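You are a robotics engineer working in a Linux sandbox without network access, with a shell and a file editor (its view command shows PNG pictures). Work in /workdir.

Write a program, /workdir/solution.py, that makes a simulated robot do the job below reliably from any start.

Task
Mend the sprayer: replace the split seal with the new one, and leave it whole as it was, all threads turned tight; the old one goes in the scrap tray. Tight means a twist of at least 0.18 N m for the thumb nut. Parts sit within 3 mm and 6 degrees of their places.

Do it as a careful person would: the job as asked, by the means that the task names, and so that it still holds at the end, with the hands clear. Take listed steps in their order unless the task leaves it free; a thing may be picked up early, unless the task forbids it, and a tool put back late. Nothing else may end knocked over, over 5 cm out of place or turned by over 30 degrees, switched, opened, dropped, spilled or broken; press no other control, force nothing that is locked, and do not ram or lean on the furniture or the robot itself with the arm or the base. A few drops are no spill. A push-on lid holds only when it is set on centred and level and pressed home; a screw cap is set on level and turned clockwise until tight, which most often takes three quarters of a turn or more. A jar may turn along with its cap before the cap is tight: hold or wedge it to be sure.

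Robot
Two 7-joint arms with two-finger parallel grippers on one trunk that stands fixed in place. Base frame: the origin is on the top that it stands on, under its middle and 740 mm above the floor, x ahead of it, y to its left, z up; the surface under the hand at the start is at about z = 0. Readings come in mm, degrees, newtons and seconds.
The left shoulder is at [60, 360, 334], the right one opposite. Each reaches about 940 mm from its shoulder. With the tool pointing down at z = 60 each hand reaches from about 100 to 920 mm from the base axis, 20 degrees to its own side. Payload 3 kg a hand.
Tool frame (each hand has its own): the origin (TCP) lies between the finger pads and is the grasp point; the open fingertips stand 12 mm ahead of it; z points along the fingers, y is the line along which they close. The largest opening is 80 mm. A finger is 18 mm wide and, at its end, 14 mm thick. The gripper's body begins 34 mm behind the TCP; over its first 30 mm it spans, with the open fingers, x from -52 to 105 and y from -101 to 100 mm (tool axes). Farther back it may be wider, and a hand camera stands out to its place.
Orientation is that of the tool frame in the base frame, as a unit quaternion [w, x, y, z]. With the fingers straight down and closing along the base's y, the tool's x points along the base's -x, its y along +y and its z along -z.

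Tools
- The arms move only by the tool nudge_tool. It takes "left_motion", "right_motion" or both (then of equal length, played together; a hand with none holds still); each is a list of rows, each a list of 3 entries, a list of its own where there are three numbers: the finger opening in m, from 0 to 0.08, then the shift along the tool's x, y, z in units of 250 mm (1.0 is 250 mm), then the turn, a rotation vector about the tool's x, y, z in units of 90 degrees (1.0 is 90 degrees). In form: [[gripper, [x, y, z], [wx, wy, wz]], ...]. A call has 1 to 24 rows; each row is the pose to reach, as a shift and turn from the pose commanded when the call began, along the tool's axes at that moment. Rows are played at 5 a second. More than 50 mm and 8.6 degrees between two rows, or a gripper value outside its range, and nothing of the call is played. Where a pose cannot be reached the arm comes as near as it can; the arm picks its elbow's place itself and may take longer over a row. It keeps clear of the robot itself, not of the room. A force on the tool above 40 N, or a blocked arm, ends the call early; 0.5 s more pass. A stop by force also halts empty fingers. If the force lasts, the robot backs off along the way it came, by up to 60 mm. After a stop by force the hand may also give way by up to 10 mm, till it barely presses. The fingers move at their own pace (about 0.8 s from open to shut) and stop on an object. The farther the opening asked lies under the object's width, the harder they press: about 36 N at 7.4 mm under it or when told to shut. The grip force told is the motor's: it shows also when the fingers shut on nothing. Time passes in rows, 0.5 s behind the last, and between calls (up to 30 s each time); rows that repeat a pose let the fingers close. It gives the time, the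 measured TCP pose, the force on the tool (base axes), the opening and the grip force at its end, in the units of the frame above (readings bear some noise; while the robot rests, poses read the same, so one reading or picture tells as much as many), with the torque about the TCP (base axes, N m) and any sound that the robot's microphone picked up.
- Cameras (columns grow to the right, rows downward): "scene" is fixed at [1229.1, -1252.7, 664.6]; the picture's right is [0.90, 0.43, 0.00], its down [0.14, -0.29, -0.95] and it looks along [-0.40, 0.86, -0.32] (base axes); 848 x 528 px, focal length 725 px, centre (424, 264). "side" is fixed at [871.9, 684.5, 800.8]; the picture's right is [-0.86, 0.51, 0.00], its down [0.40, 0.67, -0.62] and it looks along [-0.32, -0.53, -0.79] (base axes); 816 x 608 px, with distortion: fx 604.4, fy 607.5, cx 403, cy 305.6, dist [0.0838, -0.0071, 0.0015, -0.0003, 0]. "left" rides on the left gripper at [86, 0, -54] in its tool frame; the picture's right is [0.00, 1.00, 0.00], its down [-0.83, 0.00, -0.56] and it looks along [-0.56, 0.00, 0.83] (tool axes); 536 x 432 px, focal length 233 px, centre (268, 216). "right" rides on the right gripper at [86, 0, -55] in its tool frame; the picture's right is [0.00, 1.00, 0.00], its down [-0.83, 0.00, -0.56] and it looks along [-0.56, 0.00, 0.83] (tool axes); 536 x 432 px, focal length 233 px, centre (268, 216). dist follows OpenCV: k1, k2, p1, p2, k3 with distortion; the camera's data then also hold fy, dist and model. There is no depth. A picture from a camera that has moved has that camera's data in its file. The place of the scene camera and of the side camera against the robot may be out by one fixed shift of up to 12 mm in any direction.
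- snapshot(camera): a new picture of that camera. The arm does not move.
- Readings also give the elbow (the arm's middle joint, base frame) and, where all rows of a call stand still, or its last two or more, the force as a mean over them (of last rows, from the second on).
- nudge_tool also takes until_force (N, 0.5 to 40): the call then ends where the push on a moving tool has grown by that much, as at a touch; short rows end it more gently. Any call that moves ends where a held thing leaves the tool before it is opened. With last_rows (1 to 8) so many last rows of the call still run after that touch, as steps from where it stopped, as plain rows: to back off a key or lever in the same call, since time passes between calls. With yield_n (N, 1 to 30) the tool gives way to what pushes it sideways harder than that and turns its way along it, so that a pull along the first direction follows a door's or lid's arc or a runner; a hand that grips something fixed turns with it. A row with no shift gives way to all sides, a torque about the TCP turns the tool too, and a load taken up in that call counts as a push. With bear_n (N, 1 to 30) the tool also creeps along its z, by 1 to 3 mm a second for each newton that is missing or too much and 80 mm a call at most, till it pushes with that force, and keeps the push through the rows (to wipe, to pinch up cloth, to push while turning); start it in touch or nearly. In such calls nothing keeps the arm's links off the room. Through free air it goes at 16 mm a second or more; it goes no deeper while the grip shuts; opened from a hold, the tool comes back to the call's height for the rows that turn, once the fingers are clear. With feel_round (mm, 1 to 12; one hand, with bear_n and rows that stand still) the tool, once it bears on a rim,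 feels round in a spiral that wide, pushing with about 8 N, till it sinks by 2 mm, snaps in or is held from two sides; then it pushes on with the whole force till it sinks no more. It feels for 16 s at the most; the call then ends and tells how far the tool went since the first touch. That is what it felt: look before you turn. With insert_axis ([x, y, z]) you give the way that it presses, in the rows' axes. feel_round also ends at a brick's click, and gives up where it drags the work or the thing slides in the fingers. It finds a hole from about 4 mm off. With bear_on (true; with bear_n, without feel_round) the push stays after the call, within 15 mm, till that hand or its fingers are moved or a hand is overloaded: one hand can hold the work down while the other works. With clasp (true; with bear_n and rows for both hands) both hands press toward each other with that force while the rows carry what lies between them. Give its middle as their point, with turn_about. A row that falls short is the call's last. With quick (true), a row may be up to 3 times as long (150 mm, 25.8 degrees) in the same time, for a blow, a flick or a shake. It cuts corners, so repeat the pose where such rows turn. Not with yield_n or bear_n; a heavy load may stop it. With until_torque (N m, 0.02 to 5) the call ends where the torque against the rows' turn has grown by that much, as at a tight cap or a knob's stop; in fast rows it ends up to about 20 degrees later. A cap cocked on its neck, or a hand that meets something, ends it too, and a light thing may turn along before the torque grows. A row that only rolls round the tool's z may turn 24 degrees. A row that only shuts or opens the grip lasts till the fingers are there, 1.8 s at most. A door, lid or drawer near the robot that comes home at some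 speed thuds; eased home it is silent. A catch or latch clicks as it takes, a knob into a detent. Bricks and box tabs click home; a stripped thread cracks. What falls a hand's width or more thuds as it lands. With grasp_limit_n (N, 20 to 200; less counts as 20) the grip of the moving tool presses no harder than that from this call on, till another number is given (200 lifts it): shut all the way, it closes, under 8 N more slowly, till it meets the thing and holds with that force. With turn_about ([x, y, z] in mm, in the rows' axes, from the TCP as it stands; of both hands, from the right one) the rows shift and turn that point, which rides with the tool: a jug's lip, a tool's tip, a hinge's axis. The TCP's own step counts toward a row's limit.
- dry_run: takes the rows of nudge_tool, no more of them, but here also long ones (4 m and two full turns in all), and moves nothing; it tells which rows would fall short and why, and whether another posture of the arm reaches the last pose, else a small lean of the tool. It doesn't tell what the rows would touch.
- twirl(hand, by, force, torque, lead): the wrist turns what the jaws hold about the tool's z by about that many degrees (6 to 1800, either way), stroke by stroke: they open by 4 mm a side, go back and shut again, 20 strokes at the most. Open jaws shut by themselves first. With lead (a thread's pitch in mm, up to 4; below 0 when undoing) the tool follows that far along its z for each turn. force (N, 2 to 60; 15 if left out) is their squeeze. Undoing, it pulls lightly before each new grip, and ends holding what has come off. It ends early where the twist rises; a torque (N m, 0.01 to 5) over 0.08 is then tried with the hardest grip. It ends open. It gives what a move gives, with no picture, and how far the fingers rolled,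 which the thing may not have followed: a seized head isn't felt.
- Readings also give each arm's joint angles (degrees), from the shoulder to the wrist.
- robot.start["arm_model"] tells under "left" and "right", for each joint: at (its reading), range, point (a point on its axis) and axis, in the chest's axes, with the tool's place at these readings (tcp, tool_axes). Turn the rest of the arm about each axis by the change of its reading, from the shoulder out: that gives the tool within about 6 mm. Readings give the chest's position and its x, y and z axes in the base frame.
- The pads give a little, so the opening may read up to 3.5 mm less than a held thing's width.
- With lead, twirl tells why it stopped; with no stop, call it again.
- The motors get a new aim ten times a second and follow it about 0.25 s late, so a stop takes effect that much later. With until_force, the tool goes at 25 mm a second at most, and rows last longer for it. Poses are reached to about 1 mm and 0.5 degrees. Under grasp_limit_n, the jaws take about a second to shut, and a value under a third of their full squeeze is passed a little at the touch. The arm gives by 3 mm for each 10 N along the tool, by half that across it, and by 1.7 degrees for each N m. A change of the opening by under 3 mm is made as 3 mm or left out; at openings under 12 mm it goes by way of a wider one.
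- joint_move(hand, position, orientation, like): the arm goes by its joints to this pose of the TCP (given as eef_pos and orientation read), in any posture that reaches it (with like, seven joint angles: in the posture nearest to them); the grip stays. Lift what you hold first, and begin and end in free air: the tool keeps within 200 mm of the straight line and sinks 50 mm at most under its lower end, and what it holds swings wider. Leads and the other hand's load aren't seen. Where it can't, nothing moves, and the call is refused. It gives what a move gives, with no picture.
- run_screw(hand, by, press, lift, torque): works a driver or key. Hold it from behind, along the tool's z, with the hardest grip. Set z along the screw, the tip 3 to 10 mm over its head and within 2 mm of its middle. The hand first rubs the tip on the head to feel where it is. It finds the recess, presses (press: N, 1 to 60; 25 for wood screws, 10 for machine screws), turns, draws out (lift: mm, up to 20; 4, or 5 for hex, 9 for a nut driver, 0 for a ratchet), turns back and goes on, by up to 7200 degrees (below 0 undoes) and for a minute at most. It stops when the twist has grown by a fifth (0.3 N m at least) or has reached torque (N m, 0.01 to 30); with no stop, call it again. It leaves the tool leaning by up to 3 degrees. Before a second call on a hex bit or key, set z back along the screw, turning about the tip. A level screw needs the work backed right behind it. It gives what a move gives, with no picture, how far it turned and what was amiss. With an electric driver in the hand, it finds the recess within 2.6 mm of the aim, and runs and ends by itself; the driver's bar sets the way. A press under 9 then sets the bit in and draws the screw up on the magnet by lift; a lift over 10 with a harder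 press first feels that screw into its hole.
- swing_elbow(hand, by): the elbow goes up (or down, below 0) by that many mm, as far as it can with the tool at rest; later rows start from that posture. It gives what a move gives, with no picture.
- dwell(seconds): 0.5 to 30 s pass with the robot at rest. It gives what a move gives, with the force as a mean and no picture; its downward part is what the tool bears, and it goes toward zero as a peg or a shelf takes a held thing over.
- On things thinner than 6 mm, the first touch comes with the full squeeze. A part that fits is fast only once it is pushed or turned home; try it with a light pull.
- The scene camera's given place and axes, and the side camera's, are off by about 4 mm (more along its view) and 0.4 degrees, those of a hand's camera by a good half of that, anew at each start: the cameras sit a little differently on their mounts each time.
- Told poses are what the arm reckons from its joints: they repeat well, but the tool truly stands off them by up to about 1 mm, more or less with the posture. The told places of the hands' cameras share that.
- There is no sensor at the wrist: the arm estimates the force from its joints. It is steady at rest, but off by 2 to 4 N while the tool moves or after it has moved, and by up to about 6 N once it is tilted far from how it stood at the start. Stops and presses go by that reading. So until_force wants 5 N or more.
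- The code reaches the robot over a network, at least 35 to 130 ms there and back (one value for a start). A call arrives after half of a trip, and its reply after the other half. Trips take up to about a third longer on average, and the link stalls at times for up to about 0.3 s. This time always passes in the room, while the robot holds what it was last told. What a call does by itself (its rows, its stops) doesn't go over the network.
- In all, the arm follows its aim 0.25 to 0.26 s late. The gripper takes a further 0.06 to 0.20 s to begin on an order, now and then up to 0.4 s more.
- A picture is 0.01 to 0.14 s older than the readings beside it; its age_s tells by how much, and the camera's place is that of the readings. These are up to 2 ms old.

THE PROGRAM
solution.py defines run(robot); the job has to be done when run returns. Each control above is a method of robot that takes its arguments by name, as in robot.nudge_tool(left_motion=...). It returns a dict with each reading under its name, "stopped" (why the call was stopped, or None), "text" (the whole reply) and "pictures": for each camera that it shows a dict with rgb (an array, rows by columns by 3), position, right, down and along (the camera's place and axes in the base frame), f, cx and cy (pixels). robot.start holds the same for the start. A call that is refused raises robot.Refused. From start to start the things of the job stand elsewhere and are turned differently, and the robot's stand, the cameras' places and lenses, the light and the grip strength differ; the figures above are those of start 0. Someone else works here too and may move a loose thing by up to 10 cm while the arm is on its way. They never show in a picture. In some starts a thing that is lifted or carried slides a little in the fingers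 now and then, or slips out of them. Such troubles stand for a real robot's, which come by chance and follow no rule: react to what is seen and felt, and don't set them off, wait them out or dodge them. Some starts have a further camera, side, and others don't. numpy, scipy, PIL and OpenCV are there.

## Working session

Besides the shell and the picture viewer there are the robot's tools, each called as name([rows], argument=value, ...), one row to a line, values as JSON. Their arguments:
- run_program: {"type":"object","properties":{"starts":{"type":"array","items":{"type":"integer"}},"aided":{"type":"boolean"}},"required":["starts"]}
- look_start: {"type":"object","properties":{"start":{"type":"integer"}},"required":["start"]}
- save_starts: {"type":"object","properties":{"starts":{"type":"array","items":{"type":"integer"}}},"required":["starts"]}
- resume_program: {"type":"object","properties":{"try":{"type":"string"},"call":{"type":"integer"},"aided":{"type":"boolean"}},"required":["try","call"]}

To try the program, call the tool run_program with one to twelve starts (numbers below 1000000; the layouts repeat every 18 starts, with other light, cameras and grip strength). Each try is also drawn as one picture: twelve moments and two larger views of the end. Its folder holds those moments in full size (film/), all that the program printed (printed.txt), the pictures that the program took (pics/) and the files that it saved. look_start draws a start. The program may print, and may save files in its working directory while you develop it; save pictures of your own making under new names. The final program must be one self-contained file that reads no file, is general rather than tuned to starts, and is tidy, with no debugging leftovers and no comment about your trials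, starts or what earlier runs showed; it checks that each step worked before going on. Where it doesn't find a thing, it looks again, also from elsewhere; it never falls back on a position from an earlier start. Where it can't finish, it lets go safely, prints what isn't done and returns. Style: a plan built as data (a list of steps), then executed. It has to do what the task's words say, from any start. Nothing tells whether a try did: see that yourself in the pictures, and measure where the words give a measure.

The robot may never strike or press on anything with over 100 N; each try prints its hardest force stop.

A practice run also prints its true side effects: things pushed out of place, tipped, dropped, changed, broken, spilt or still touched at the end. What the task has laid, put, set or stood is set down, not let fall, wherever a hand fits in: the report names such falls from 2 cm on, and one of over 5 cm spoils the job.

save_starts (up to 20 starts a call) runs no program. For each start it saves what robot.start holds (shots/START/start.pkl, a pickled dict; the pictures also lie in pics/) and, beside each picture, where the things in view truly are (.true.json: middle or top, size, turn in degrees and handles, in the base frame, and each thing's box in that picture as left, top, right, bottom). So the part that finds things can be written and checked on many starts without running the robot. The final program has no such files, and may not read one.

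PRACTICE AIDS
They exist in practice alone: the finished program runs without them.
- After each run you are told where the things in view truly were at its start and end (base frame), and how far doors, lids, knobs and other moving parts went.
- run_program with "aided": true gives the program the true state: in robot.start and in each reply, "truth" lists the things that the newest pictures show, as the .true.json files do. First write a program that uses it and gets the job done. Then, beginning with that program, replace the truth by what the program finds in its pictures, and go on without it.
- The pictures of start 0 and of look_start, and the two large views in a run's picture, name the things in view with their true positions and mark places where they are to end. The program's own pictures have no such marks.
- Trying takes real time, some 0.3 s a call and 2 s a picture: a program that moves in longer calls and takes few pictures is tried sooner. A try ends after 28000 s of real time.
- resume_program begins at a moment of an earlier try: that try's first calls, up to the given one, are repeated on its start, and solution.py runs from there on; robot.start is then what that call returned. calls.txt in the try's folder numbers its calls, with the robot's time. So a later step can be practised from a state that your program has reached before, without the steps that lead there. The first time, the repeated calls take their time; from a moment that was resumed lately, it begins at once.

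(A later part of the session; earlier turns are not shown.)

run_program(starts=[6,7,8,9,10,11,12,13,14,15,16,17], aided=true)

```text
start 6: the program ran to its end; ended at 261 s after 137 calls; force stops 0; side effects: spray nut is still touched; picture: runs/011_start6/film.png
truly, at the start (base frame, mm): spray valve middle [524.0, 46.0, 63.0], turned 86.0 degrees; new seal middle [408.0, -237.0, 21.0], turned 86.0 degrees; brass diffuser middle [527.0, 79.0, 89.0], turned 86.0 degrees; rubber bumper middle [527.0, 79.0, 101.0], turned 86.0 degrees; spray face middle [527.0, 79.0, 110.0], turned 86.0 degrees; thumb nut middle [527.0, 79.0, 126.0], turned 86.0 degrees; split seal middle [527.0, 79.0, 80.0], turned 86.0 degrees; spray scrap top [473.0, 258.0, 4.0], turned 78.0 degrees; scrap tray middle [473.0, 258.0, 14.0], turned 78.0 degrees; white parts board middle [508.0, -244.0, 8.0], turned 86.0 degrees
truly, at the end (base frame, mm): spray valve middle [524.0, 46.0, 63.0], turned 86.0 degrees; new seal middle [527.0, 79.0, 80.0], turned 77.0 degrees; brass diffuser middle [527.0, 79.0, 90.0], turned 81.0 degrees; rubber bumper middle [526.0, 79.0, 102.0], turned 83.0 degrees; spray face middle [526.0, 79.0, 111.0], turned 86.0 degrees; thumb nut middle [526.0, 79.0, 131.0], turned -66.0 degrees; split seal middle [473.0, 258.0, 9.0], turned 85.0 degrees; spray scrap top [473.0, 258.0, 4.0], turned 78.0 degrees; scrap tray middle [473.0, 258.0, 14.0], turned 78.0 degrees; sprayer leaflet middle [185.0, 25.0, 133.0], turned 91.0 degrees; white parts board middle [508.0, -244.0, 8.0], turned 86.0 degrees
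0.2] t 247.4 
go [ 496. -195.   60.] err [-0.6  0.  -0.3] [ 0.  -0.1 -0.1] w 47.2 0.0 F [0.  0.1 0.5] t 248.6 
go [ 496. -195.   60.] err [-0.6  0.   0.1] [ 0.  -0.  -0.1] w 47.2 0.0 F [0.4 0.  0.5] t 249.4 
go [ 496.  -195.    22.5] err [-0.2 -0.3 -0.4] [ 0.  -0.  -0.1] w 47.2 0.2 F [ 0.1  0.3 -1.1] t 250.4 
go [ 496.  -195.    22.5] err [-0.1 -0.2 -0.3] [ 0.   0.1 -0.1] w 25.7 30.8 F [ 0.3  0.4 -0.9] t 251.7 
go [ 496. -195.  165.] err [-0.8 -0.4  0.6] [ 0.  -0.  -0.1] w 25.7 31.5 F [ 1.6 -0.6 -0.9] t 253.1 
go [526.3  79.3 165. ] err [ 0.2  0.2 -0.8] [-0.1 -0.  -0.1] w 25.7 30.8 F [ 1.6  0.8 -0.5] t 255.1 
go [526.3  79.3 165. ] err [-0.2 -0.1  0.6] [ 0.  -0.  -0.1] w 25.7 31.0 F [ 1.2  0.  -1.2] t 255.8 
go [526.8  79.3 141.5] err [-0.6  0.1  0.5] [ 0.  -0.  -0.1] w 25.7 30.7 F [-1.9  1.1  1.8] t 256.8 
   | stopped in row 3 (right hand): it sank and bears again, or is held from two sides; the commanded pose is now the measured one [526.5  79.5 138.1] 261.3
real 389.4136471748352

start 7: the program ran to its end; ended at 270 s after 134 calls; force stops 0; side effects: spray nut is still touched; picture: runs/011_start7/film.png
truly, at the start (base frame, mm): spray valve middle [540.0, 9.0, 63.0], turned 86.0 degrees; new seal middle [424.0, -274.0, 21.0], turned 86.0 degrees; brass diffuser middle [542.0, 42.0, 89.0], turned 86.0 degrees; rubber bumper middle [542.0, 42.0, 101.0], turned 86.0 degrees; spray face middle [542.0, 42.0, 110.0], turned 86.0 degrees; thumb nut middle [542.0, 42.0, 126.0], turned 86.0 degrees; split seal middle [542.0, 42.0, 80.0], turned 86.0 degrees; spray scrap top [499.0, 252.0, 4.0], turned 71.0 degrees; white parts board middle [524.0, -281.0, 8.0], turned 86.0 degrees; scrap tray middle [499.0, 252.0, 14.0], turned 71.0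 degrees; sprayer leaflet middle [228.0, 31.0, 133.0], turned 92.0 degrees
truly, at the end (base frame, mm): spray valve middle [539.0, 9.0, 63.0], turned 86.0 degrees; new seal middle [541.0, 43.0, 80.0], turned 86.0 degrees; brass diffuser middle [541.0, 43.0, 90.0], turned 85.0 degrees; rubber bumper middle [541.0, 42.0, 102.0], turned 85.0 degrees; spray face middle [542.0, 42.0, 111.0], turned 85.0 degrees; thumb nut middle [542.0, 43.0, 131.0], turned -65.0 degrees; split seal middle [499.0, 251.0, 9.0], turned 86.0 degrees; spray scrap top [499.0, 252.0, 4.0], turned 71.0 degrees; scrap tray middle [499.0, 252.0, 14.0], turned 71.0 degrees; sprayer leaflet middle [228.0, 31.0, 133.0], turned 92.0 degrees; white parts board middle [524.0, -281.0, 8.0], turned 86.0 degrees
F [ 1.2  1.  -0.9] t 255.0 
go [ 513. -232.   60.] err [-0.2  0.4  0. ] [-0.1 -0.5  0.1] w 47.4 0.0 F [0.9 0.3 1.1] t 256.2 
go [ 513. -232.   60.] err [-0.5 -0.2 -0.7] [-0.1 -0.3  0.1] w 47.4 0.0 F [0.8 0.4 0.7] t 257.0 
go [ 513. -232.   60.] err [-0.5 -0.2  0.2] [-0.1 -0.3  0.1] w 47.4 0.0 F [1.2 0.  0.2] t 257.8 
go [ 513.  -232.    22.5] err [ 0.1 -0.2  0.8] [-0.1 -0.3  0.1] w 47.4 0.0 F [0.9 0.  0.7] t 258.8 
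go [ 513.  -232.    22.5] err [ 0.  -0.2  0.7] [-0.1 -0.3  0.1] w 25.6 31.9 F [0.8 0.  0.7] t 260.7 
go [ 513. -232.  165.] err [-0.4  0.3  0.2] [-0.1 -0.3  0.1] w 25.6 31.3 F [ 0.4 -0.5  0.7] t 262.1 
go [541.3  42.3 165. ] err [0.3 0.6 0. ] [-0.2 -0.3  0.1] w 25.6 31.1 F [ 0.9 -0.5  0.2] t 264.1 
go [540.9  42.3 141.5] err [-0.1 -0.1  0.3] [-0.1 -0.3  0.1] w 25.6 30.9 F [ 2.  -0.9  0.9] t 265.1 
   | stopped in row 3 (right hand): it sank and bears again, or is held from two sides; the commanded pose is now the measured one [541.   42.8 139. ] 270.0
real 412.677433013916

start 8: the program ran to its end; ended at 255 s after 138 calls; force stops 0; side effects: none; picture: runs/011_start8/film.png
truly, at the start (base frame, mm): spray valve middle [582.0, 8.0, 63.0], turned 85.0 degrees; new seal middle [462.0, -273.0, 21.0], turned 85.0 degrees; brass diffuser middle [585.0, 41.0, 89.0], turned 85.0 degrees; rubber bumper middle [585.0, 41.0, 101.0], turned 85.0 degrees; spray face middle [585.0, 41.0, 110.0], turned 85.0 degrees; thumb nut middle [585.0, 41.0, 126.0], turned 85.0 degrees; split seal middle [585.0, 41.0, 80.0], turned 85.0 degrees; spray scrap top [554.0, 278.0, 4.0], turned 107.0 degrees; white parts board middle [561.0, -282.0, 8.0], turned 85.0 degrees; scrap tray middle [554.0, 278.0, 14.0], turned 107.0 degrees; sprayer leaflet middle [208.0, 42.0, 133.0], turned 97.0 degrees
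truly, at the end (base frame, mm): spray valve middle [580.0, 7.0, 63.0], turned 86.0 degrees; new seal middle [583.0, 40.0, 80.0], turned 85.0 degrees; brass diffuser middle [582.0, 41.0, 90.0], turned 84.0 degrees; rubber bumper middle [583.0, 40.0, 102.0], turned 84.0 degrees; spray face middle [583.0, 40.0, 111.0], turned 84.0 degrees; thumb nut middle [495.0, -225.0, 16.0], turned -57.0 degrees; split seal middle [554.0, 278.0, 9.0], turned 85.0 degrees; spray scrap top [555.0, 278.0, 4.0], turned 107.0 degrees; scrap tray middle [555.0, 278.0, 14.0], turned 107.0 degrees; white parts board middle [561.0, -282.0, 8.0], turned 85.0 degrees; sprayer leaflet middle [208.0, 42.0, 133.0], turned 97.0 degrees
err [0.7 0.3 0.2] [ 0.1 -0.1  0.2] w 47.1 0.0 F [-0.4  1.2  0.9] t 248.4 
go [ 551. -233.   60.] err [-0.3 -0.2  0.2] [ 0.1 -0.1  0.2] w 47.1 0.0 F [-0.3  1.2  0.9] t 249.2 
EVENT moved thumb nut [551.0, -233.0, 16.0] [495.0, -225.0, 16.0] -57.0 0 250.2
go [ 551.  -233.    22.5] err [-0.7 -0.1  0.4] [ 0.1 -0.1  0.1] w 47.1 0.1 F [-0.4  1.2  1.6] t 250.2 
go [ 551.  -233.    22.5] err [-0.7 -0.2  0.4] [ 0.1 -0.1  0.1] w 0.0 25.9 F [-0.4  1.2  1.6] t 251.8 
EVENT slide thumb nut [-55.3   8.2  -6.9] [ -55.2    8.5 -149.1] 0 [495.0, -225.0, 16.0] 253.2
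go [ 551. -233.  165.] err [-0.8 -0.5  0.1] [ 0.1 -0.   0.2] w 0.0 25.8 F [-0.2 -0.2  1.6] t 253.2 
EVENT slide thumb nut [ -55.2    8.5 -149.1] [ -89.9 -266.1 -148.7] 0 [495.0, -225.0, 16.0] 255.1
go [584.9  41.3 165. ] err [-0.  -0.2 -0.3] [-0.1 -0.2  0.2] w 0.0 26.0 F [-0.1 -0.2  1.3] t 255.1 
EVENT lost {'name': 'thumb nut', 'centre': [495.0, -225.0, 16.0], 'size': [27.0, 27.0, 15.0], 'yaw': -57.0, 'tilt': 0, 'foot_top_z': [8.0, 23.0]}

start 9: the program ran to its end; ended at 115 s after 52 calls; force stops 0; side effects: none; picture: runs/011_start9/film.png
truly, at the start (base frame, mm): spray valve middle [486.0, 110.0, 63.0], turned 94.0 degrees; new seal middle [411.0, -186.0, 21.0], turned 94.0 degrees; brass diffuser middle [484.0, 143.0, 89.0], turned 94.0 degrees; rubber bumper middle [484.0, 143.0, 101.0], turned 94.0 degrees; spray face middle [484.0, 143.0, 110.0], turned 94.0 degrees; thumb nut middle [484.0, 143.0, 126.0], turned 94.0 degrees; split seal middle [484.0, 143.0, 80.0], turned 94.0 degrees; spray scrap top [528.0, 459.0, 4.0], turned 85.0 degrees; white parts board middle [510.0, -180.0, 8.0], turned 94.0 degrees; scrap tray middle [528.0, 459.0, 14.0], turned 85.0 degrees
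truly, at the end (base frame, mm): spray valve middle [486.0, 110.0, 63.0], turned 95.0 degrees; new seal middle [411.0, -186.0, 21.0], turned 94.0 degrees; brass diffuser middle [483.0, 143.0, 90.0], turned 97.0 degrees; rubber bumper middle [589.0, -222.0, 15.0], turned 98.0 degrees; spray face middle [500.0, -228.0, 17.0], turned 96.0 degrees; thumb nut middle [491.0, -133.0, 16.0], turned -54.0 degrees; split seal middle [483.0, 144.0, 80.0], turned 95.0 degrees; spray scrap top [528.0, 459.0, 4.0], turned 85.0 degrees; white parts board middle [511.0, -180.0, 8.0], turned 94.0 degrees; scrap tray middle [528.0, 459.0, 14.0], turned 85.0 degrees; sprayer leaflet middle [183.0, 69.0, 133.0], turned 90.0 degrees
4.  98.] err [-0.5  0.2  0.3] [0. 0. 0.] w 55.8 0.0 F [-0.9  0.6 -0.6] t 108.5 
go [483. 144.  98.] err [-0.4  0.1  0.3] [0. 0. 0.] w 35.4 20.3 F [-0.7  0.6 -0.3] t 110.2 
EVENT slide brass diffuser [ 0.4 -0.1 -8.3] [  0.7  -0.8 -52.8] 0 [483.0, 143.0, 90.0] 112.1
go [483. 144. 145.] err [-0.7 -0.2 -2.2] [-0.1 -0.1  0. ] w 18.1 0.1 F [-0.6  0.1 -1.4] t 112.1 stopped in row 6 (right hand): the held thing left the tool; the commanded pose is now the measured one
EVENT slide brass diffuser [  0.7  -0.8 -52.8] [  0.   -0.8 -75.1] 0 [483.0, 143.0, 90.0] 113.0
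go [483. 144. 165.] err [ 0.  -0.2  0.1] [0. 0. 0.] w 0.0 5.1 F [-0.9 -0.8 -1.5] t 113.0 
EVENT slide brass diffuser [  0.   -0.8 -75.1] [-99.6 270.3 -75.4] 0 [483.0, 143.0, 90.0] 115.2
go [ 582.5 -126.9  165. ] err [ 0.1 -0.4  0.4] [-0.1  0.  -0.1] w 0.0 5.1 F [ 0.3  0.7 -0.7] t 115.2 
EVENT lost {'name': 'brass diffuser', 'centre': [483.0, 143.0, 90.0], 'size': [36.0, 34.0, 11.0], 'yaw': 97.0, 'tilt': 0, 'foot_top_z': [84.0, 95.0]}

start 10: the program ran to its end; ended at 265 s after 137 calls; force stops 1, the hardest at 40 N; side effects: spray nut is still touched; picture: runs/011_start10/film.png
truly, at the start (base frame, mm): spray valve middle [513.0, 53.0, 63.0], turned 90.0 degrees; new seal middle [420.0, -238.0, 21.0], turned 90.0 degrees; brass diffuser middle [513.0, 87.0, 89.0], turned 90.0 degrees; rubber bumper middle [513.0, 87.0, 101.0], turned 90.0 degrees; spray face middle [513.0, 87.0, 110.0], turned 90.0 degrees; thumb nut middle [513.0, 87.0, 126.0], turned 90.0 degrees; split seal middle [513.0, 87.0, 80.0], turned 90.0 degrees; spray scrap top [511.0, 339.0, 4.0], turned 76.0 degrees; scrap tray middle [511.0, 339.0, 14.0], turned 76.0 degrees; white parts board middle [520.0, -237.0, 8.0], turned 90.0 degrees; sprayer leaflet middle [183.0, 30.0, 133.0], turned 91.0 degrees
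truly, at the end (base frame, mm): spray valve middle [513.0, 53.0, 63.0], turned 90.0 degrees; new seal middle [513.0, 86.0, 80.0], turned 100.0 degrees; brass diffuser middle [512.0, 87.0, 90.0], turned 91.0 degrees; rubber bumper middle [512.0, 86.0, 102.0], turned 91.0 degrees; spray face middle [512.0, 86.0, 111.0], turned 86.0 degrees; thumb nut middle [512.0, 87.0, 131.0], turned -57.0 degrees; split seal middle [510.0, 339.0, 9.0], turned 90.0 degrees; spray scrap top [511.0, 339.0, 4.0], turned 76.0 degrees; scrap tray middle [511.0, 339.0, 14.0], turned 76.0 degrees; sprayer leaflet middle [183.0, 30.0, 133.0], turned 91.0 degrees; white parts board middle [520.0, -237.0, 8.0], turned 90.0 degrees
 0.1 F [0.9 2.1 1.1] t 244.8 
go [ 507. -189.  165.] err [ 0.2  0.2 -0.4] [ 0.3  0.  -0.2] w 47.4 0.0 F [0.9 0.7 2. ] t 247.6 
go [ 507. -189.   60.] err [ 0.6  0.  -0.1] [ 0.3  0.  -0. ] w 47.4 0.1 F [0.2 0.7 2.3] t 248.8 
go [ 507. -189.   60.] err [ 0.3 -0.2 -0.1] [ 0.3  0.1 -0. ] w 47.4 0.1 F [0.1 0.5 1.9] t 249.6 
go [ 507.  -189.    22.5] err [ 0.   0.1 -0.4] [ 0.3  0.  -0.1] w 47.4 0.0 F [0.9 2.1 2.2] t 250.7 
go [ 507.  -189.    22.5] err [ 0.   0.  -0.5] [ 0.3  0.  -0. ] w 25.9 30.7 F [0.8 2.2 2.3] t 252.1 
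go [ 507. -189.  165.] err [ 0.1 -0.5  0.1] [ 0.1  0.1 -0. ] w 25.9 31.2 F [2.1 1.9 0.2] t 253.5 
go [513.   86.4 165. ] err [-0.2 -0.2  0.1] [-0.1  0.1 -0. ] w 25.9 31.0 F [0.7 0.6 0.6] t 255.5 
go [513.8  86.4 141.5] err [-0.4 -0.2  0.3] [-0.   0.1 -0.1] w 25.9 30.3 F [ 0.4 -0.5  1.3] t 256.6 
   | stopped in row 3 (right hand): it sank and bears again, or is held from two sides; the commanded pose is now the measured one [512.8  86.3 138.1] 264.9
real 397.8315234184265

start 11: the program ran to its end; ended at 262 s after 139 calls; force stops 0; side effects: spray nut is still touched; picture: runs/011_start11/film.png
truly, at the start (base frame, mm): spray valve middle [533.0, 8.0, 63.0], turned 94.0 degrees; new seal middle [461.0, -289.0, 21.0], turned 94.0 degrees; brass diffuser middle [530.0, 41.0, 89.0], turned 94.0 degrees; rubber bumper middle [530.0, 41.0, 101.0], turned 94.0 degrees; spray face middle [530.0, 41.0, 110.0], turned 94.0 degrees; thumb nut middle [530.0, 41.0, 126.0], turned 94.0 degrees; split seal middle [530.0, 41.0, 80.0], turned 94.0 degrees; spray scrap top [607.0, 311.0, 4.0], turned 62.0 degrees; white parts board middle [560.0, -281.0, 8.0], turned 94.0 degrees; scrap tray middle [607.0, 311.0, 14.0], turned 62.0 degrees
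truly, at the end (base frame, mm): spray valve middle [532.0, 8.0, 63.0], turned 95.0 degrees; new seal middle [530.0, 42.0, 80.0], turned 95.0 degrees; brass diffuser middle [530.0, 41.0, 90.0], turned 95.0 degrees; rubber bumper middle [529.0, 41.0, 102.0], turned 95.0 degrees; spray face middle [530.0, 41.0, 111.0], turned 95.0 degrees; thumb nut middle [530.0, 41.0, 131.0], turned -52.0 degrees; split seal middle [608.0, 310.0, 9.0], turned 95.0 degrees; spray scrap top [608.0, 311.0, 4.0], turned 62.0 degrees; scrap tray middle [608.0, 311.0, 14.0], turned 62.0 degrees; sprayer leaflet middle [205.0, 67.0, 133.0], turned 82.0 degrees; white parts board middle [560.0, -281.0, 8.0], turned 94.0 degrees
] t 247.8 
go [ 543. -234.   60.] err [ 0.  -0.9  0.5] [-0.3 -0.2  0.2] w 47.2 0.0 F [-0.8 -0.3  1.2] t 248.6 
go [ 543. -234.   60.] err [-0.1  0.4  0.4] [-0.5 -0.2  0.2] w 47.2 0.1 F [-0.9  0.5  1.2] t 249.4 
go [ 543.  -234.    22.5] err [ 0.2  0.  -0.3] [-0.3 -0.2  0.2] w 47.2 0.0 F [-0.5 -0.5  0.8] t 250.4 
go [ 543.  -234.    22.5] err [ 0.2 -0.1 -0.3] [-0.3 -0.2  0.2] w 25.8 33.3 F [-0.4 -0.5  1. ] t 251.7 
go [ 543. -234.  165.] err [0.3 0.9 0.6] [-0.5 -0.2  0.2] w 25.8 33.0 F [ 0.9 -0.4 -0.7] t 253.1 
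go [530.7  41.3 165. ] err [ 0.5  1.  -0.7] [-0.2 -0.2 -0.1] w 25.8 32.8 F [-0.9 -0.3  0.3] t 255.1 
go [530.7  41.3 165. ] err [-0.4 -0.7  0.6] [-0.1 -0.2 -0.1] w 25.8 33.1 F [ 0.   1.2 -0.3] t 255.9 
go [530.9  41.3 141.5] err [-0.6 -0.3  0.8] [-0.2 -0.2 -0.1] w 25.8 33.4 F [-0.6  0.2  1.1] t 256.9 
   | stopped in row 3 (right hand): it sank and bears again, or is held from two sides; the commanded pose is now the measured one [529.6  41.2 138.1] 262.3
real 389.3786542415619

start 12: the program ran to its end; ended at 269 s after 136 calls; force stops 1, the hardest at 40 N; side effects: spray nut is still touched; picture: runs/011_start12/film.png
truly, at the start (base frame, mm): spray valve middle [527.0, -48.0, 63.0], turned 86.0 degrees; new seal middle [413.0, -331.0, 21.0], turned 86.0 degrees; brass diffuser middle [530.0, -14.0, 89.0], turned 86.0 degrees; rubber bumper middle [530.0, -14.0, 101.0], turned 86.0 degrees; spray face middle [530.0, -14.0, 110.0], turned 86.0 degrees; thumb nut middle [530.0, -14.0, 126.0], turned 86.0 degrees; split seal middle [530.0, -14.0, 80.0], turned 86.0 degrees; spray scrap top [570.0, 331.0, 4.0], turned 108.0 degrees; scrap tray middle [570.0, 331.0, 14.0], turned 108.0 degrees; white parts board middle [513.0, -338.0, 8.0], turned 86.0 degrees
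truly, at the end (base frame, mm): spray valve middle [527.0, -48.0, 63.0], turned 86.0 degrees; new seal middle [529.0, -14.0, 80.0], turned 86.0 degrees; brass diffuser middle [529.0, -15.0, 90.0], turned 86.0 degrees; rubber bumper middle [529.0, -15.0, 102.0], turned 86.0 degrees; spray face middle [529.0, -15.0, 111.0], turned 86.0 degrees; thumb nut middle [529.0, -14.0, 131.0], turned -63.0 degrees; split seal middle [570.0, 331.0, 9.0], turned 86.0 degrees; spray scrap top [570.0, 331.0, 4.0], turned 108.0 degrees; scrap tray middle [570.0, 331.0, 14.0], turned 108.0 degrees; sprayer leaflet middle [228.0, 48.0, 133.0], turned 89.0 degrees; white parts board middle [513.0, -338.0, 8.0], turned 86.0 degrees
] t 251.5 
go [ 502. -289.  165.] err [ 0.1  0.2 -0.4] [-0.1  0.2 -0.2] w 47.2 0.1 F [-0.3 -0.5  1.5] t 254.3 
go [ 502. -289.   60.] err [0.2 0.3 0.5] [-0.1 -0.  -0. ] w 47.2 0.1 F [-0.6 -1.9  1. ] t 255.6 
go [ 502. -289.   60.] err [ 0.1 -0.1  0.2] [-0.1  0.1 -0. ] w 47.2 0.1 F [-0.9 -2.4  0.9] t 256.4 
go [ 502.  -289.    22.5] err [ 0.3 -0.3 -0.3] [-0.1 -0.  -0. ] w 47.2 0.1 F [ 1.3 -0.4  2.3] t 257.5 
go [ 502.  -289.    22.5] err [ 0.3 -0.3 -0.2] [-0.1  0.1 -0. ] w 25.6 36.0 F [ 1.3 -0.4  2.5] t 258.9 
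go [ 502. -289.  165.] err [-0.3  0.3 -0.5] [-0.1 -0.  -0. ] w 25.6 36.1 F [ 0.1 -1.3 -0.3] t 260.4 
go [529.3 -14.7 165. ] err [ 0.1  0.2 -0.3] [-0.1  0.1 -0. ] w 25.6 35.9 F [ 1.5 -1.5 -0.2] t 262.6 
go [529.7 -14.7 141.5] err [-0.4  0.1  0.1] [-0.1  0.1 -0. ] w 25.6 36.1 F [-1.5 -0.9  0.3] t 263.6 
   | stopped in row 3 (right hand): it sank and bears again, or is held from two sides; the commanded pose is now the measured one [530.  -14.5 138.4] 269.1
real 404.05617117881775

start 13: the program ran to its end; ended at 212 s after 108 calls; force stops 0; side effects: none; picture: runs/011_start13/film.png
truly, at the start (base frame, mm): spray valve middle [556.0, 43.0, 63.0], turned 79.0 degrees; new seal middle [405.0, -223.0, 21.0], turned 79.0 degrees; brass diffuser middle [562.0, 75.0, 89.0], turned 79.0 degrees; rubber bumper middle [562.0, 75.0, 101.0], turned 79.0 degrees; spray face middle [562.0, 75.0, 110.0], turned 79.0 degrees; thumb nut middle [562.0, 75.0, 126.0], turned 79.0 degrees; split seal middle [562.0, 75.0, 80.0], turned 79.0 degrees; spray scrap top [581.0, 335.0, 4.0], turned 97.0 degrees; scrap tray middle [581.0, 335.0, 14.0], turned 97.0 degrees; white parts board middle [503.0, -243.0, 8.0], turned 79.0 degrees
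truly, at the end (base frame, mm): spray valve middle [555.0, 43.0, 63.0], turned 79.0 degrees; new seal middle [562.0, 75.0, 80.0], turned 77.0 degrees; brass diffuser middle [562.0, 76.0, 90.0], turned 74.0 degrees; rubber bumper middle [564.0, -161.0, 15.0], turned 76.0 degrees; spray face middle [479.0, -287.0, 17.0], turned 78.0 degrees; thumb nut middle [499.0, -193.0, 16.0], turned -70.0 degrees; split seal middle [581.0, 335.0, 9.0], turned 78.0 degrees; spray scrap top [581.0, 335.0, 4.0], turned 97.0 degrees; white parts board middle [503.0, -243.0, 8.0], turned 79.0 degrees; scrap tray middle [581.0, 335.0, 14.0], turned 97.0 degrees; sprayer leaflet middle [161.0, 16.0, 133.0], turned 90.0 degrees
77.8 0.0 F [-0.7  0.4  0.1] t 204.2 
go [ 567. -304.   60.] err [-1.2  0.7  0.7] [ 0.  -0.1 -0. ] w 77.8 0.1 F [-1.1  0.7 -0.8] t 205.0 
go [ 567. -304.   60.] err [-0.4 -0.5 -0.5] [ 0.  -0.1  0.1] w 77.8 0.0 F [-0.4  0.8 -1.4] t 205.8 
go [ 567.  -304.    22.5] err [ 0.  -0.5 -0.2] [ 0.  -0.1  0.1] w 77.8 0.1 F [-0.6  0.5  0.3] t 206.8 
go [ 567.  -304.    22.5] err [ 0.  -0.5 -0.2] [ 0.  -0.1  0.1] w 51.1 20.6 F [-0.4  0.4  0.4] t 209.1 
go [ 567. -304.  165.] err [-0.2 -0.6  0.1] [ 0.  -0.1  0.1] w 50.6 18.6 F [-0.2  1.5 -1.2] t 210.5 
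EVENT slide rubber bumper [ 0.2  0.6 -8.1] [  -0.5  -51.7 -149.1] 0 [564.0, -161.0, 15.0] 212.3
go [561.4  75.8 165. ] err [   3.1 -185.1   -0.9] [ 0.3 -0.2  0.3] w 28.7 0.1 F [-0.7  0.  -2.4] t 212.3 stopped in row 6 (right hand): the held thing left the tool; the commanded pose is now the measured one
EVENT lost {'name': 'rubber bumper', 'centre': [564.0, -161.0, 15.0], 'size': [58.0, 58.0, 13.0], 'yaw': 76.0, 'tilt': 0, 'foot_top_z': [8.0, 21.0]}

start 14: the program ran to its end; ended at 267 s after 140 calls; force stops 0; side effects: spray nut is still touched; picture: runs/011_start14/film.png
truly, at the start (base frame, mm): spray valve middle [541.0, 50.0, 63.0], turned 81.0 degrees; new seal middle [401.0, -221.0, 21.0], turned 81.0 degrees; brass diffuser middle [547.0, 83.0, 89.0], turned 81.0 degrees; rubber bumper middle [547.0, 83.0, 101.0], turned 81.0 degrees; spray face middle [547.0, 83.0, 110.0], turned 81.0 degrees; thumb nut middle [547.0, 83.0, 126.0], turned 81.0 degrees; split seal middle [547.0, 83.0, 80.0], turned 81.0 degrees; spray scrap top [560.0, 325.0, 4.0], turned 65.0 degrees; white parts board middle [500.0, -237.0, 8.0], turned 81.0 degrees; scrap tray middle [560.0, 325.0, 14.0], turned 65.0 degrees; sprayer leaflet middle [174.0, 14.0, 133.0], turned 94.0 degrees
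truly, at the end (base frame, mm): spray valve middle [541.0, 50.0, 63.0], turned 81.0 degrees; new seal middle [546.0, 82.0, 80.0], turned 77.0 degrees; brass diffuser middle [546.0, 83.0, 90.0], turned 72.0 degrees; rubber bumper middle [546.0, 83.0, 102.0], turned 78.0 degrees; spray face middle [546.0, 83.0, 111.0], turned 75.0 degrees; thumb nut middle [546.0, 83.0, 131.0], turned -68.0 degrees; split seal middle [561.0, 324.0, 9.0], turned 80.0 degrees; spray scrap top [560.0, 325.0, 4.0], turned 65.0 degrees; scrap tray middle [560.0, 325.0, 14.0], turned 65.0 degrees; white parts board middle [500.0, -237.0, 8.0], turned 81.0 degrees; sprayer leaflet middle [174.0, 14.0, 133.0], turned 94.0 degrees
  -0.   0.2] w 46.7 0.1 F [0.4 0.7 0.4] t 252.9 
go [ 494. -188.   60.] err [-0.9 -0.2 -0.3] [0.1 0.1 0.3] w 46.7 0.1 F [0.8 0.5 0.4] t 253.6 
go [ 494. -188.   60.] err [ 1.   0.4 -0.2] [0.1 0.1 0.3] w 46.7 0.0 F [0.8 0.1 0.2] t 254.4 
go [ 494.  -188.    22.5] err [0.7 0.3 0.3] [0.1 0.1 0.3] w 46.7 0.0 F [0.6 0.7 0.3] t 255.4 
go [ 494.  -188.    22.5] err [0.5 0.3 0.2] [0.1 0.1 0.3] w 25.4 38.1 F [0.4 0.8 0.2] t 256.7 
go [ 494. -188.  165.] err [ 0.3  0.6 -0.1] [0.1 0.1 0.3] w 25.4 38.2 F [-0.2  1.  -0.7] t 258.2 
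go [546.2  83.  165. ] err [1.2 0.6 0.1] [-0.  -0.  -0.1] w 25.4 37.7 F [ 0.   0.9 -0.2] t 260.2 
go [546.2  83.  165. ] err [-0.1  0.2 -0.3] [-0.  -0.  -0.1] w 25.4 38.3 F [0.1 1.1 0.1] t 260.9 
go [546.6  83.  141.5] err [-0.7 -0.5 -0.7] [-0.  -0.  -0.1] w 25.4 37.6 F [0.2 1.6 0. ] t 261.9 
   | stopped in row 3 (right hand): it sank and bears again, or is held from two sides; the commanded pose is now the measured one [546.3  83.6 138.3] 266.8
real 425.21001720428467

start 15: the program ran to its end; ended at 260 s after 136 calls; force stops 1, the hardest at 40 N; side effects: spray nut is still touched; picture: runs/011_start15/film.png
truly, at the start (base frame, mm): spray valve middle [542.0, -42.0, 63.0], turned 89.0 degrees; new seal middle [440.0, -330.0, 21.0], turned 89.0 degrees; brass diffuser middle [543.0, -9.0, 89.0], turned 89.0 degrees; rubber bumper middle [543.0, -9.0, 101.0], turned 89.0 degrees; spray face middle [543.0, -9.0, 110.0], turned 89.0 degrees; thumb nut middle [543.0, -9.0, 126.0], turned 89.0 degrees; split seal middle [543.0, -9.0, 80.0], turned 89.0 degrees; spray scrap top [595.0, 246.0, 4.0], turned 125.0 degrees; scrap tray middle [595.0, 246.0, 14.0], turned 125.0 degrees; white parts board middle [540.0, -333.0, 8.0], turned 89.0 degrees; sprayer leaflet middle [230.0, 55.0, 133.0], turned 88.0 degrees
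truly, at the end (base frame, mm): spray valve middle [542.0, -42.0, 63.0], turned 89.0 degrees; new seal middle [542.0, -9.0, 80.0], turned 89.0 degrees; brass diffuser middle [543.0, -8.0, 90.0], turned 89.0 degrees; rubber bumper middle [542.0, -9.0, 102.0], turned 88.0 degrees; spray face middle [542.0, -9.0, 111.0], turned 89.0 degrees; thumb nut middle [542.0, -8.0, 131.0], turned -62.0 degrees; split seal middle [595.0, 247.0, 9.0], turned 88.0 degrees; spray scrap top [595.0, 246.0, 4.0], turned 125.0 degrees; scrap tray middle [595.0, 246.0, 14.0], turned 125.0 degrees; sprayer leaflet middle [230.0, 55.0, 133.0], turned 88.0 degrees; white parts board middle [540.0, -333.0, 8.0], turned 89.0 degrees
 243.5 
go [ 524. -286.  165.] err [-0.2  0.1 -0.4] [-0.   0.1 -0.1] w 47.1 0.1 F [ 0.2  0.3 -0.3] t 246.3 
go [ 524. -286.   60.] err [-0.5  0.3 -0.5] [-0.1  0.1  0.1] w 47.1 0.1 F [-0.4  0.9  0.1] t 247.5 
go [ 524. -286.   60.] err [-0.6  0.  -0.3] [-0.   0.2  0.1] w 47.1 0.0 F [-0.4  1.   0. ] t 248.3 
go [ 524.  -286.    22.5] err [ 0.3 -0.6  0.2] [-0.   0.2  0.1] w 47.1 0.0 F [ 0.7 -1.7 -0.7] t 249.3 
go [ 524.  -286.    22.5] err [-0.1 -0.3  0. ] [-0.   0.2  0.1] w 25.7 34.6 F [ 0.3  0.  -0.5] t 251.1 
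go [ 524. -286.  165.] err [-1.2  0.  -0.6] [-0.   0.1  0.1] w 25.7 34.2 F [ 1.5  0.7 -0.7] t 252.5 
go [542.6  -8.6 165. ] err [-0.2  0.6 -0.3] [-0.1  0.2  0.1] w 25.7 34.3 F [ 0.3 -0.4  0.1] t 254.5 
go [542.   -8.6 141.5] err [-0.2  0.  -0.6] [-0.   0.2  0.1] w 25.7 34.6 F [-0.3  1.1  0.3] t 255.5 
   | stopped in row 3 (right hand): it sank and bears again, or is held from two sides; the commanded pose is now the measured one [541.6  -7.8 138.9] 259.7
real 384.89129638671875

start 16: the program ran to its end; ended at 260 s after 133 calls; force stops 0; side effects: spray nut is still touched; picture: runs/011_start16/film.png
truly, at the start (base frame, mm): spray valve middle [506.0, -28.0, 63.0], turned 90.0 degrees; new seal middle [411.0, -318.0, 21.0], turned 90.0 degrees; brass diffuser middle [506.0, 6.0, 89.0], turned 90.0 degrees; rubber bumper middle [506.0, 6.0, 101.0], turned 90.0 degrees; spray face middle [506.0, 6.0, 110.0], turned 90.0 degrees; thumb nut middle [506.0, 6.0, 126.0], turned 90.0 degrees; split seal middle [506.0, 6.0, 80.0], turned 90.0 degrees; spray scrap top [560.0, 266.0, 4.0], turned 93.0 degrees; scrap tray middle [560.0, 266.0, 14.0], turned 93.0 degrees; white parts board middle [511.0, -318.0, 8.0], turned 90.0 degrees
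truly, at the end (base frame, mm): spray valve middle [506.0, -27.0, 63.0], turned 90.0 degrees; new seal middle [506.0, 7.0, 80.0], turned 89.0 degrees; brass diffuser middle [506.0, 7.0, 90.0], turned 89.0 degrees; rubber bumper middle [506.0, 7.0, 102.0], turned 89.0 degrees; spray face middle [507.0, 6.0, 111.0], turned 90.0 degrees; thumb nut middle [506.0, 6.0, 131.0], turned -64.0 degrees; split seal middle [560.0, 266.0, 9.0], turned 95.0 degrees; spray scrap top [560.0, 266.0, 4.0], turned 93.0 degrees; scrap tray middle [560.0, 266.0, 14.0], turned 93.0 degrees; sprayer leaflet middle [205.0, 59.0, 133.0], turned 83.0 degrees; white parts board middle [511.0, -318.0, 8.0], turned 90.0 degrees
F [-0.5  0.9  1.7] t 243.4 
go [ 497. -269.   60.] err [ 0.3  0.4 -0.2] [-0.1 -0.  -0.1] w 47.2 0.0 F [0.7 1.1 1.2] t 244.7 
go [ 497. -269.   60.] err [-0.1 -0.1 -0.3] [-0.1  0.1 -0.1] w 47.2 0.0 F [0.9 1.7 1. ] t 245.4 
go [ 497.  -269.    22.5] err [-0.2 -0.6 -0.7] [-0.1 -0.  -0.1] w 47.2 0.0 F [1.5 3.6 1.2] t 246.4 
go [ 497.  -269.    22.5] err [ 0.9  0.1 -0.9] [-0.1  0.1 -0.1] w 25.6 34.7 F [0.8 1.9 1. ] t 247.7 
go [ 497. -269.  165.] err [ 0.  -0.3 -0.6] [-0.1 -0.  -0.1] w 25.6 35.2 F [2.5 0.8 0.3] t 249.1 
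go [506.    5.4 165. ] err [ 0.1 -1.8 -0.4] [-0.1 -0.  -0.1] w 25.6 35.6 F [0.  1.3 0.6] t 251.8 
go [506.    5.4 165. ] err [ 0.2 -0.3  0.6] [-0.1 -0.  -0.1] w 25.6 34.6 F [ 1.1  1.  -0.5] t 252.6 
go [506.1   5.4 141.5] err [-0.6  1.   0.2] [-0.1  0.1 -0.1] w 25.6 35.4 F [1.5 1.2 0.8] t 254.2 
   | stopped in row 3 (right hand): it sank and bears again, or is held from two sides; the commanded pose is now the measured one [506.    6.3 137.9] 259.8
real 399.66298151016235

start 17: the program ran to its end; ended at 272 s after 137 calls; force stops 0; side effects: spray nut is still touched; picture: runs/011_start17/film.png
truly, at the start (base frame, mm): spray valve middle [495.0, -20.0, 63.0], turned 93.0 degrees; new seal middle [417.0, -316.0, 21.0], turned 93.0 degrees; brass diffuser middle [494.0, 13.0, 89.0], turned 93.0 degrees; rubber bumper middle [494.0, 13.0, 101.0], turned 93.0 degrees; spray face middle [494.0, 13.0, 110.0], turned 93.0 degrees; thumb nut middle [494.0, 13.0, 126.0], turned 93.0 degrees; split seal middle [494.0, 13.0, 80.0], turned 93.0 degrees; spray scrap top [614.0, 217.0, 4.0], turned 104.0 degrees; scrap tray middle [614.0, 217.0, 14.0], turned 104.0 degrees; white parts board middle [517.0, -310.0, 8.0], turned 93.0 degrees; sprayer leaflet middle [220.0, 27.0, 133.0], turned 96.0 degrees
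truly, at the end (base frame, mm): spray valve middle [495.0, -20.0, 63.0], turned 93.0 degrees; new seal middle [494.0, 14.0, 80.0], turned 93.0 degrees; brass diffuser middle [493.0, 14.0, 90.0], turned 94.0 degrees; rubber bumper middle [493.0, 13.0, 102.0], turned 94.0 degrees; spray face middle [493.0, 13.0, 111.0], turned 94.0 degrees; thumb nut middle [493.0, 13.0, 131.0], turned -67.0 degrees; split seal middle [615.0, 216.0, 9.0], turned 94.0 degrees; spray scrap top [614.0, 217.0, 4.0], turned 104.0 degrees; sprayer leaflet middle [220.0, 27.0, 133.0], turned 96.0 degrees; scrap tray middle [614.0, 217.0, 14.0], turned 104.0 degrees; white parts board middle [517.0, -310.0, 8.0], turned 93.0 degrees
1.4] t 254.8 
go [ 500. -263.   60.] err [-0.4 -0.1 -0.7] [-0.1  0.  -0. ] w 47.3 0.1 F [0.  0.  1.3] t 255.6 
go [ 500. -263.   60.] err [0.5 0.  0.5] [-0.1  0.  -0. ] w 47.3 0.0 F [-0.3  0.6  1.3] t 256.4 
go [ 500.  -263.    22.5] err [ 0.  -0.1  0.3] [-0.1  0.  -0. ] w 47.3 0.1 F [-0.5  0.2  1.1] t 257.4 
go [ 500.  -263.    22.5] err [ 0.  -0.2  0.2] [-0.1  0.  -0. ] w 25.8 31.8 F [-0.5  0.2  1.1] t 259.8 
go [ 500. -263.  165.] err [-0.2  0.5 -0.3] [-0.2 -0.1 -0. ] w 25.8 31.4 F [-0.5  0.3 -0.6] t 261.1 
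go [493.3  13.4 165. ] err [ 0.4 -0.8  0.2] [-0.1  0.  -0. ] w 25.5 30.3 F [-0.5  0.2  0.4] t 263.9 
go [493.3  13.4 165. ] err [-0.3  1.1  0.2] [-0.1  0.  -0. ] w 25.5 30.2 F [-0.4  0.   0.4] t 265.4 
go [493.   13.4 141.5] err [-0.2  0.8  0.1] [-0.1  0.  -0. ] w 25.5 29.8 F [-0.3  0.3  1.5] t 266.4 
   | stopped in row 3 (right hand): it sank and bears again, or is held from two sides; the commanded pose is now the measured one [492.9  13.5 139.2] 272.3
real 412.9464182853699
```

```bash
cd /workdir; for d in runs/011*; do echo $d; grep -h 'EVENT\|passed its\|left the tool' $d/printed.txt | cut -c1-170 | head -8; done
```

```text
runs/011_start10
   | stopped in row 3 (right hand): the force on the tool passed its limit at 40 N (the readings are from after the stop); the commanded pose is now the measured one [513
runs/011_start11
runs/011_start12
   | stopped in row 3 (right hand): the force on the tool passed its limit at 40 N (the readings are from after the stop); the commanded pose is now the measured one [529
runs/011_start13
EVENT slide rubber bumper [ 0.2  0.6 -8.1] [  -0.5  -51.7 -149.1] 0 [564.0, -161.0, 15.0] 212.3
go [561.4  75.8 165. ] err [   3.1 -185.1   -0.9] [ 0.3 -0.2  0.3] w 28.7 0.1 F [-0.7  0.  -2.4] t 212.3 stopped in row 6 (right hand): the held thing left the tool; the 
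EVENT lost {'name': 'rubber bumper', 'centre': [564.0, -161.0, 15.0], 'size': [58.0, 58.0, 13.0], 'yaw': 76.0, 'tilt': 0, 'foot_top_z': [8.0, 21.0]} 
runs/011_start14
EVENT slide brass diffuser [ 0.   0.  -9.4] [-0.3 -1.  -7.2] 0 [547.0, 83.0, 90.0] 192.7
runs/011_start15
   | stopped in row 3 (right hand): the force on the tool passed its limit at 40 N (the readings are from after the stop); the commanded pose is now the measured one [541
runs/011_start16
runs/011_start17
runs/011_start6
runs/011_start7
runs/011_start8
EVENT slide thumb nut [ 0.  -0.6 -5.5] [ 0.7  0.1 -7.8] 0 [586.0, 41.0, 157.0] 52.9
EVENT moved thumb nut [551.0, -233.0, 16.0] [495.0, -225.0, 16.0] -57.0 0 250.2
EVENT slide thumb nut [-55.3   8.2  -6.9] [ -55.2    8.5 -149.1] 0 [495.0, -225.0, 16.0] 253.2
EVENT slide thumb nut [ -55.2    8.5 -149.1] [ -89.9 -266.1 -148.7] 0 [495.0, -225.0, 16.0] 255.1
EVENT lost {'name': 'thumb nut', 'centre': [495.0, -225.0, 16.0], 'size': [27.0, 27.0, 15.0], 'yaw': -57.0, 'tilt': 0, 'foot_top_z': [8.0, 23.0]} 
runs/011_start9
EVENT slide brass diffuser [ 0.4 -0.1 -8.3] [  0.7  -0.8 -52.8] 0 [483.0, 143.0, 90.0] 112.1
go [483. 144. 145.] err [-0.7 -0.2 -2.2] [-0.1 -0.1  0. ] w 18.1 0.1 F [-0.6  0.1 -1.4] t 112.1 stopped in row 6 (right hand): the held thing left the tool; the commanded
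EVENT slide brass diffuser [  0.7  -0.8 -52.8] [  0.   -0.8 -75.1] 0 [483.0, 143.0, 90.0] 113.0
EVENT slide brass diffuser [  0.   -0.8 -75.1] [-99.6 270.3 -75.4] 0 [483.0, 143.0, 90.0] 115.2
EVENT lost {'name': 'brass diffuser', 'centre': [483.0, 143.0, 90.0], 'size': [36.0, 34.0, 11.0], 'yaw': 97.0, 'tilt': 0, 'foot_top_z': [84.0, 95.0]} 
```

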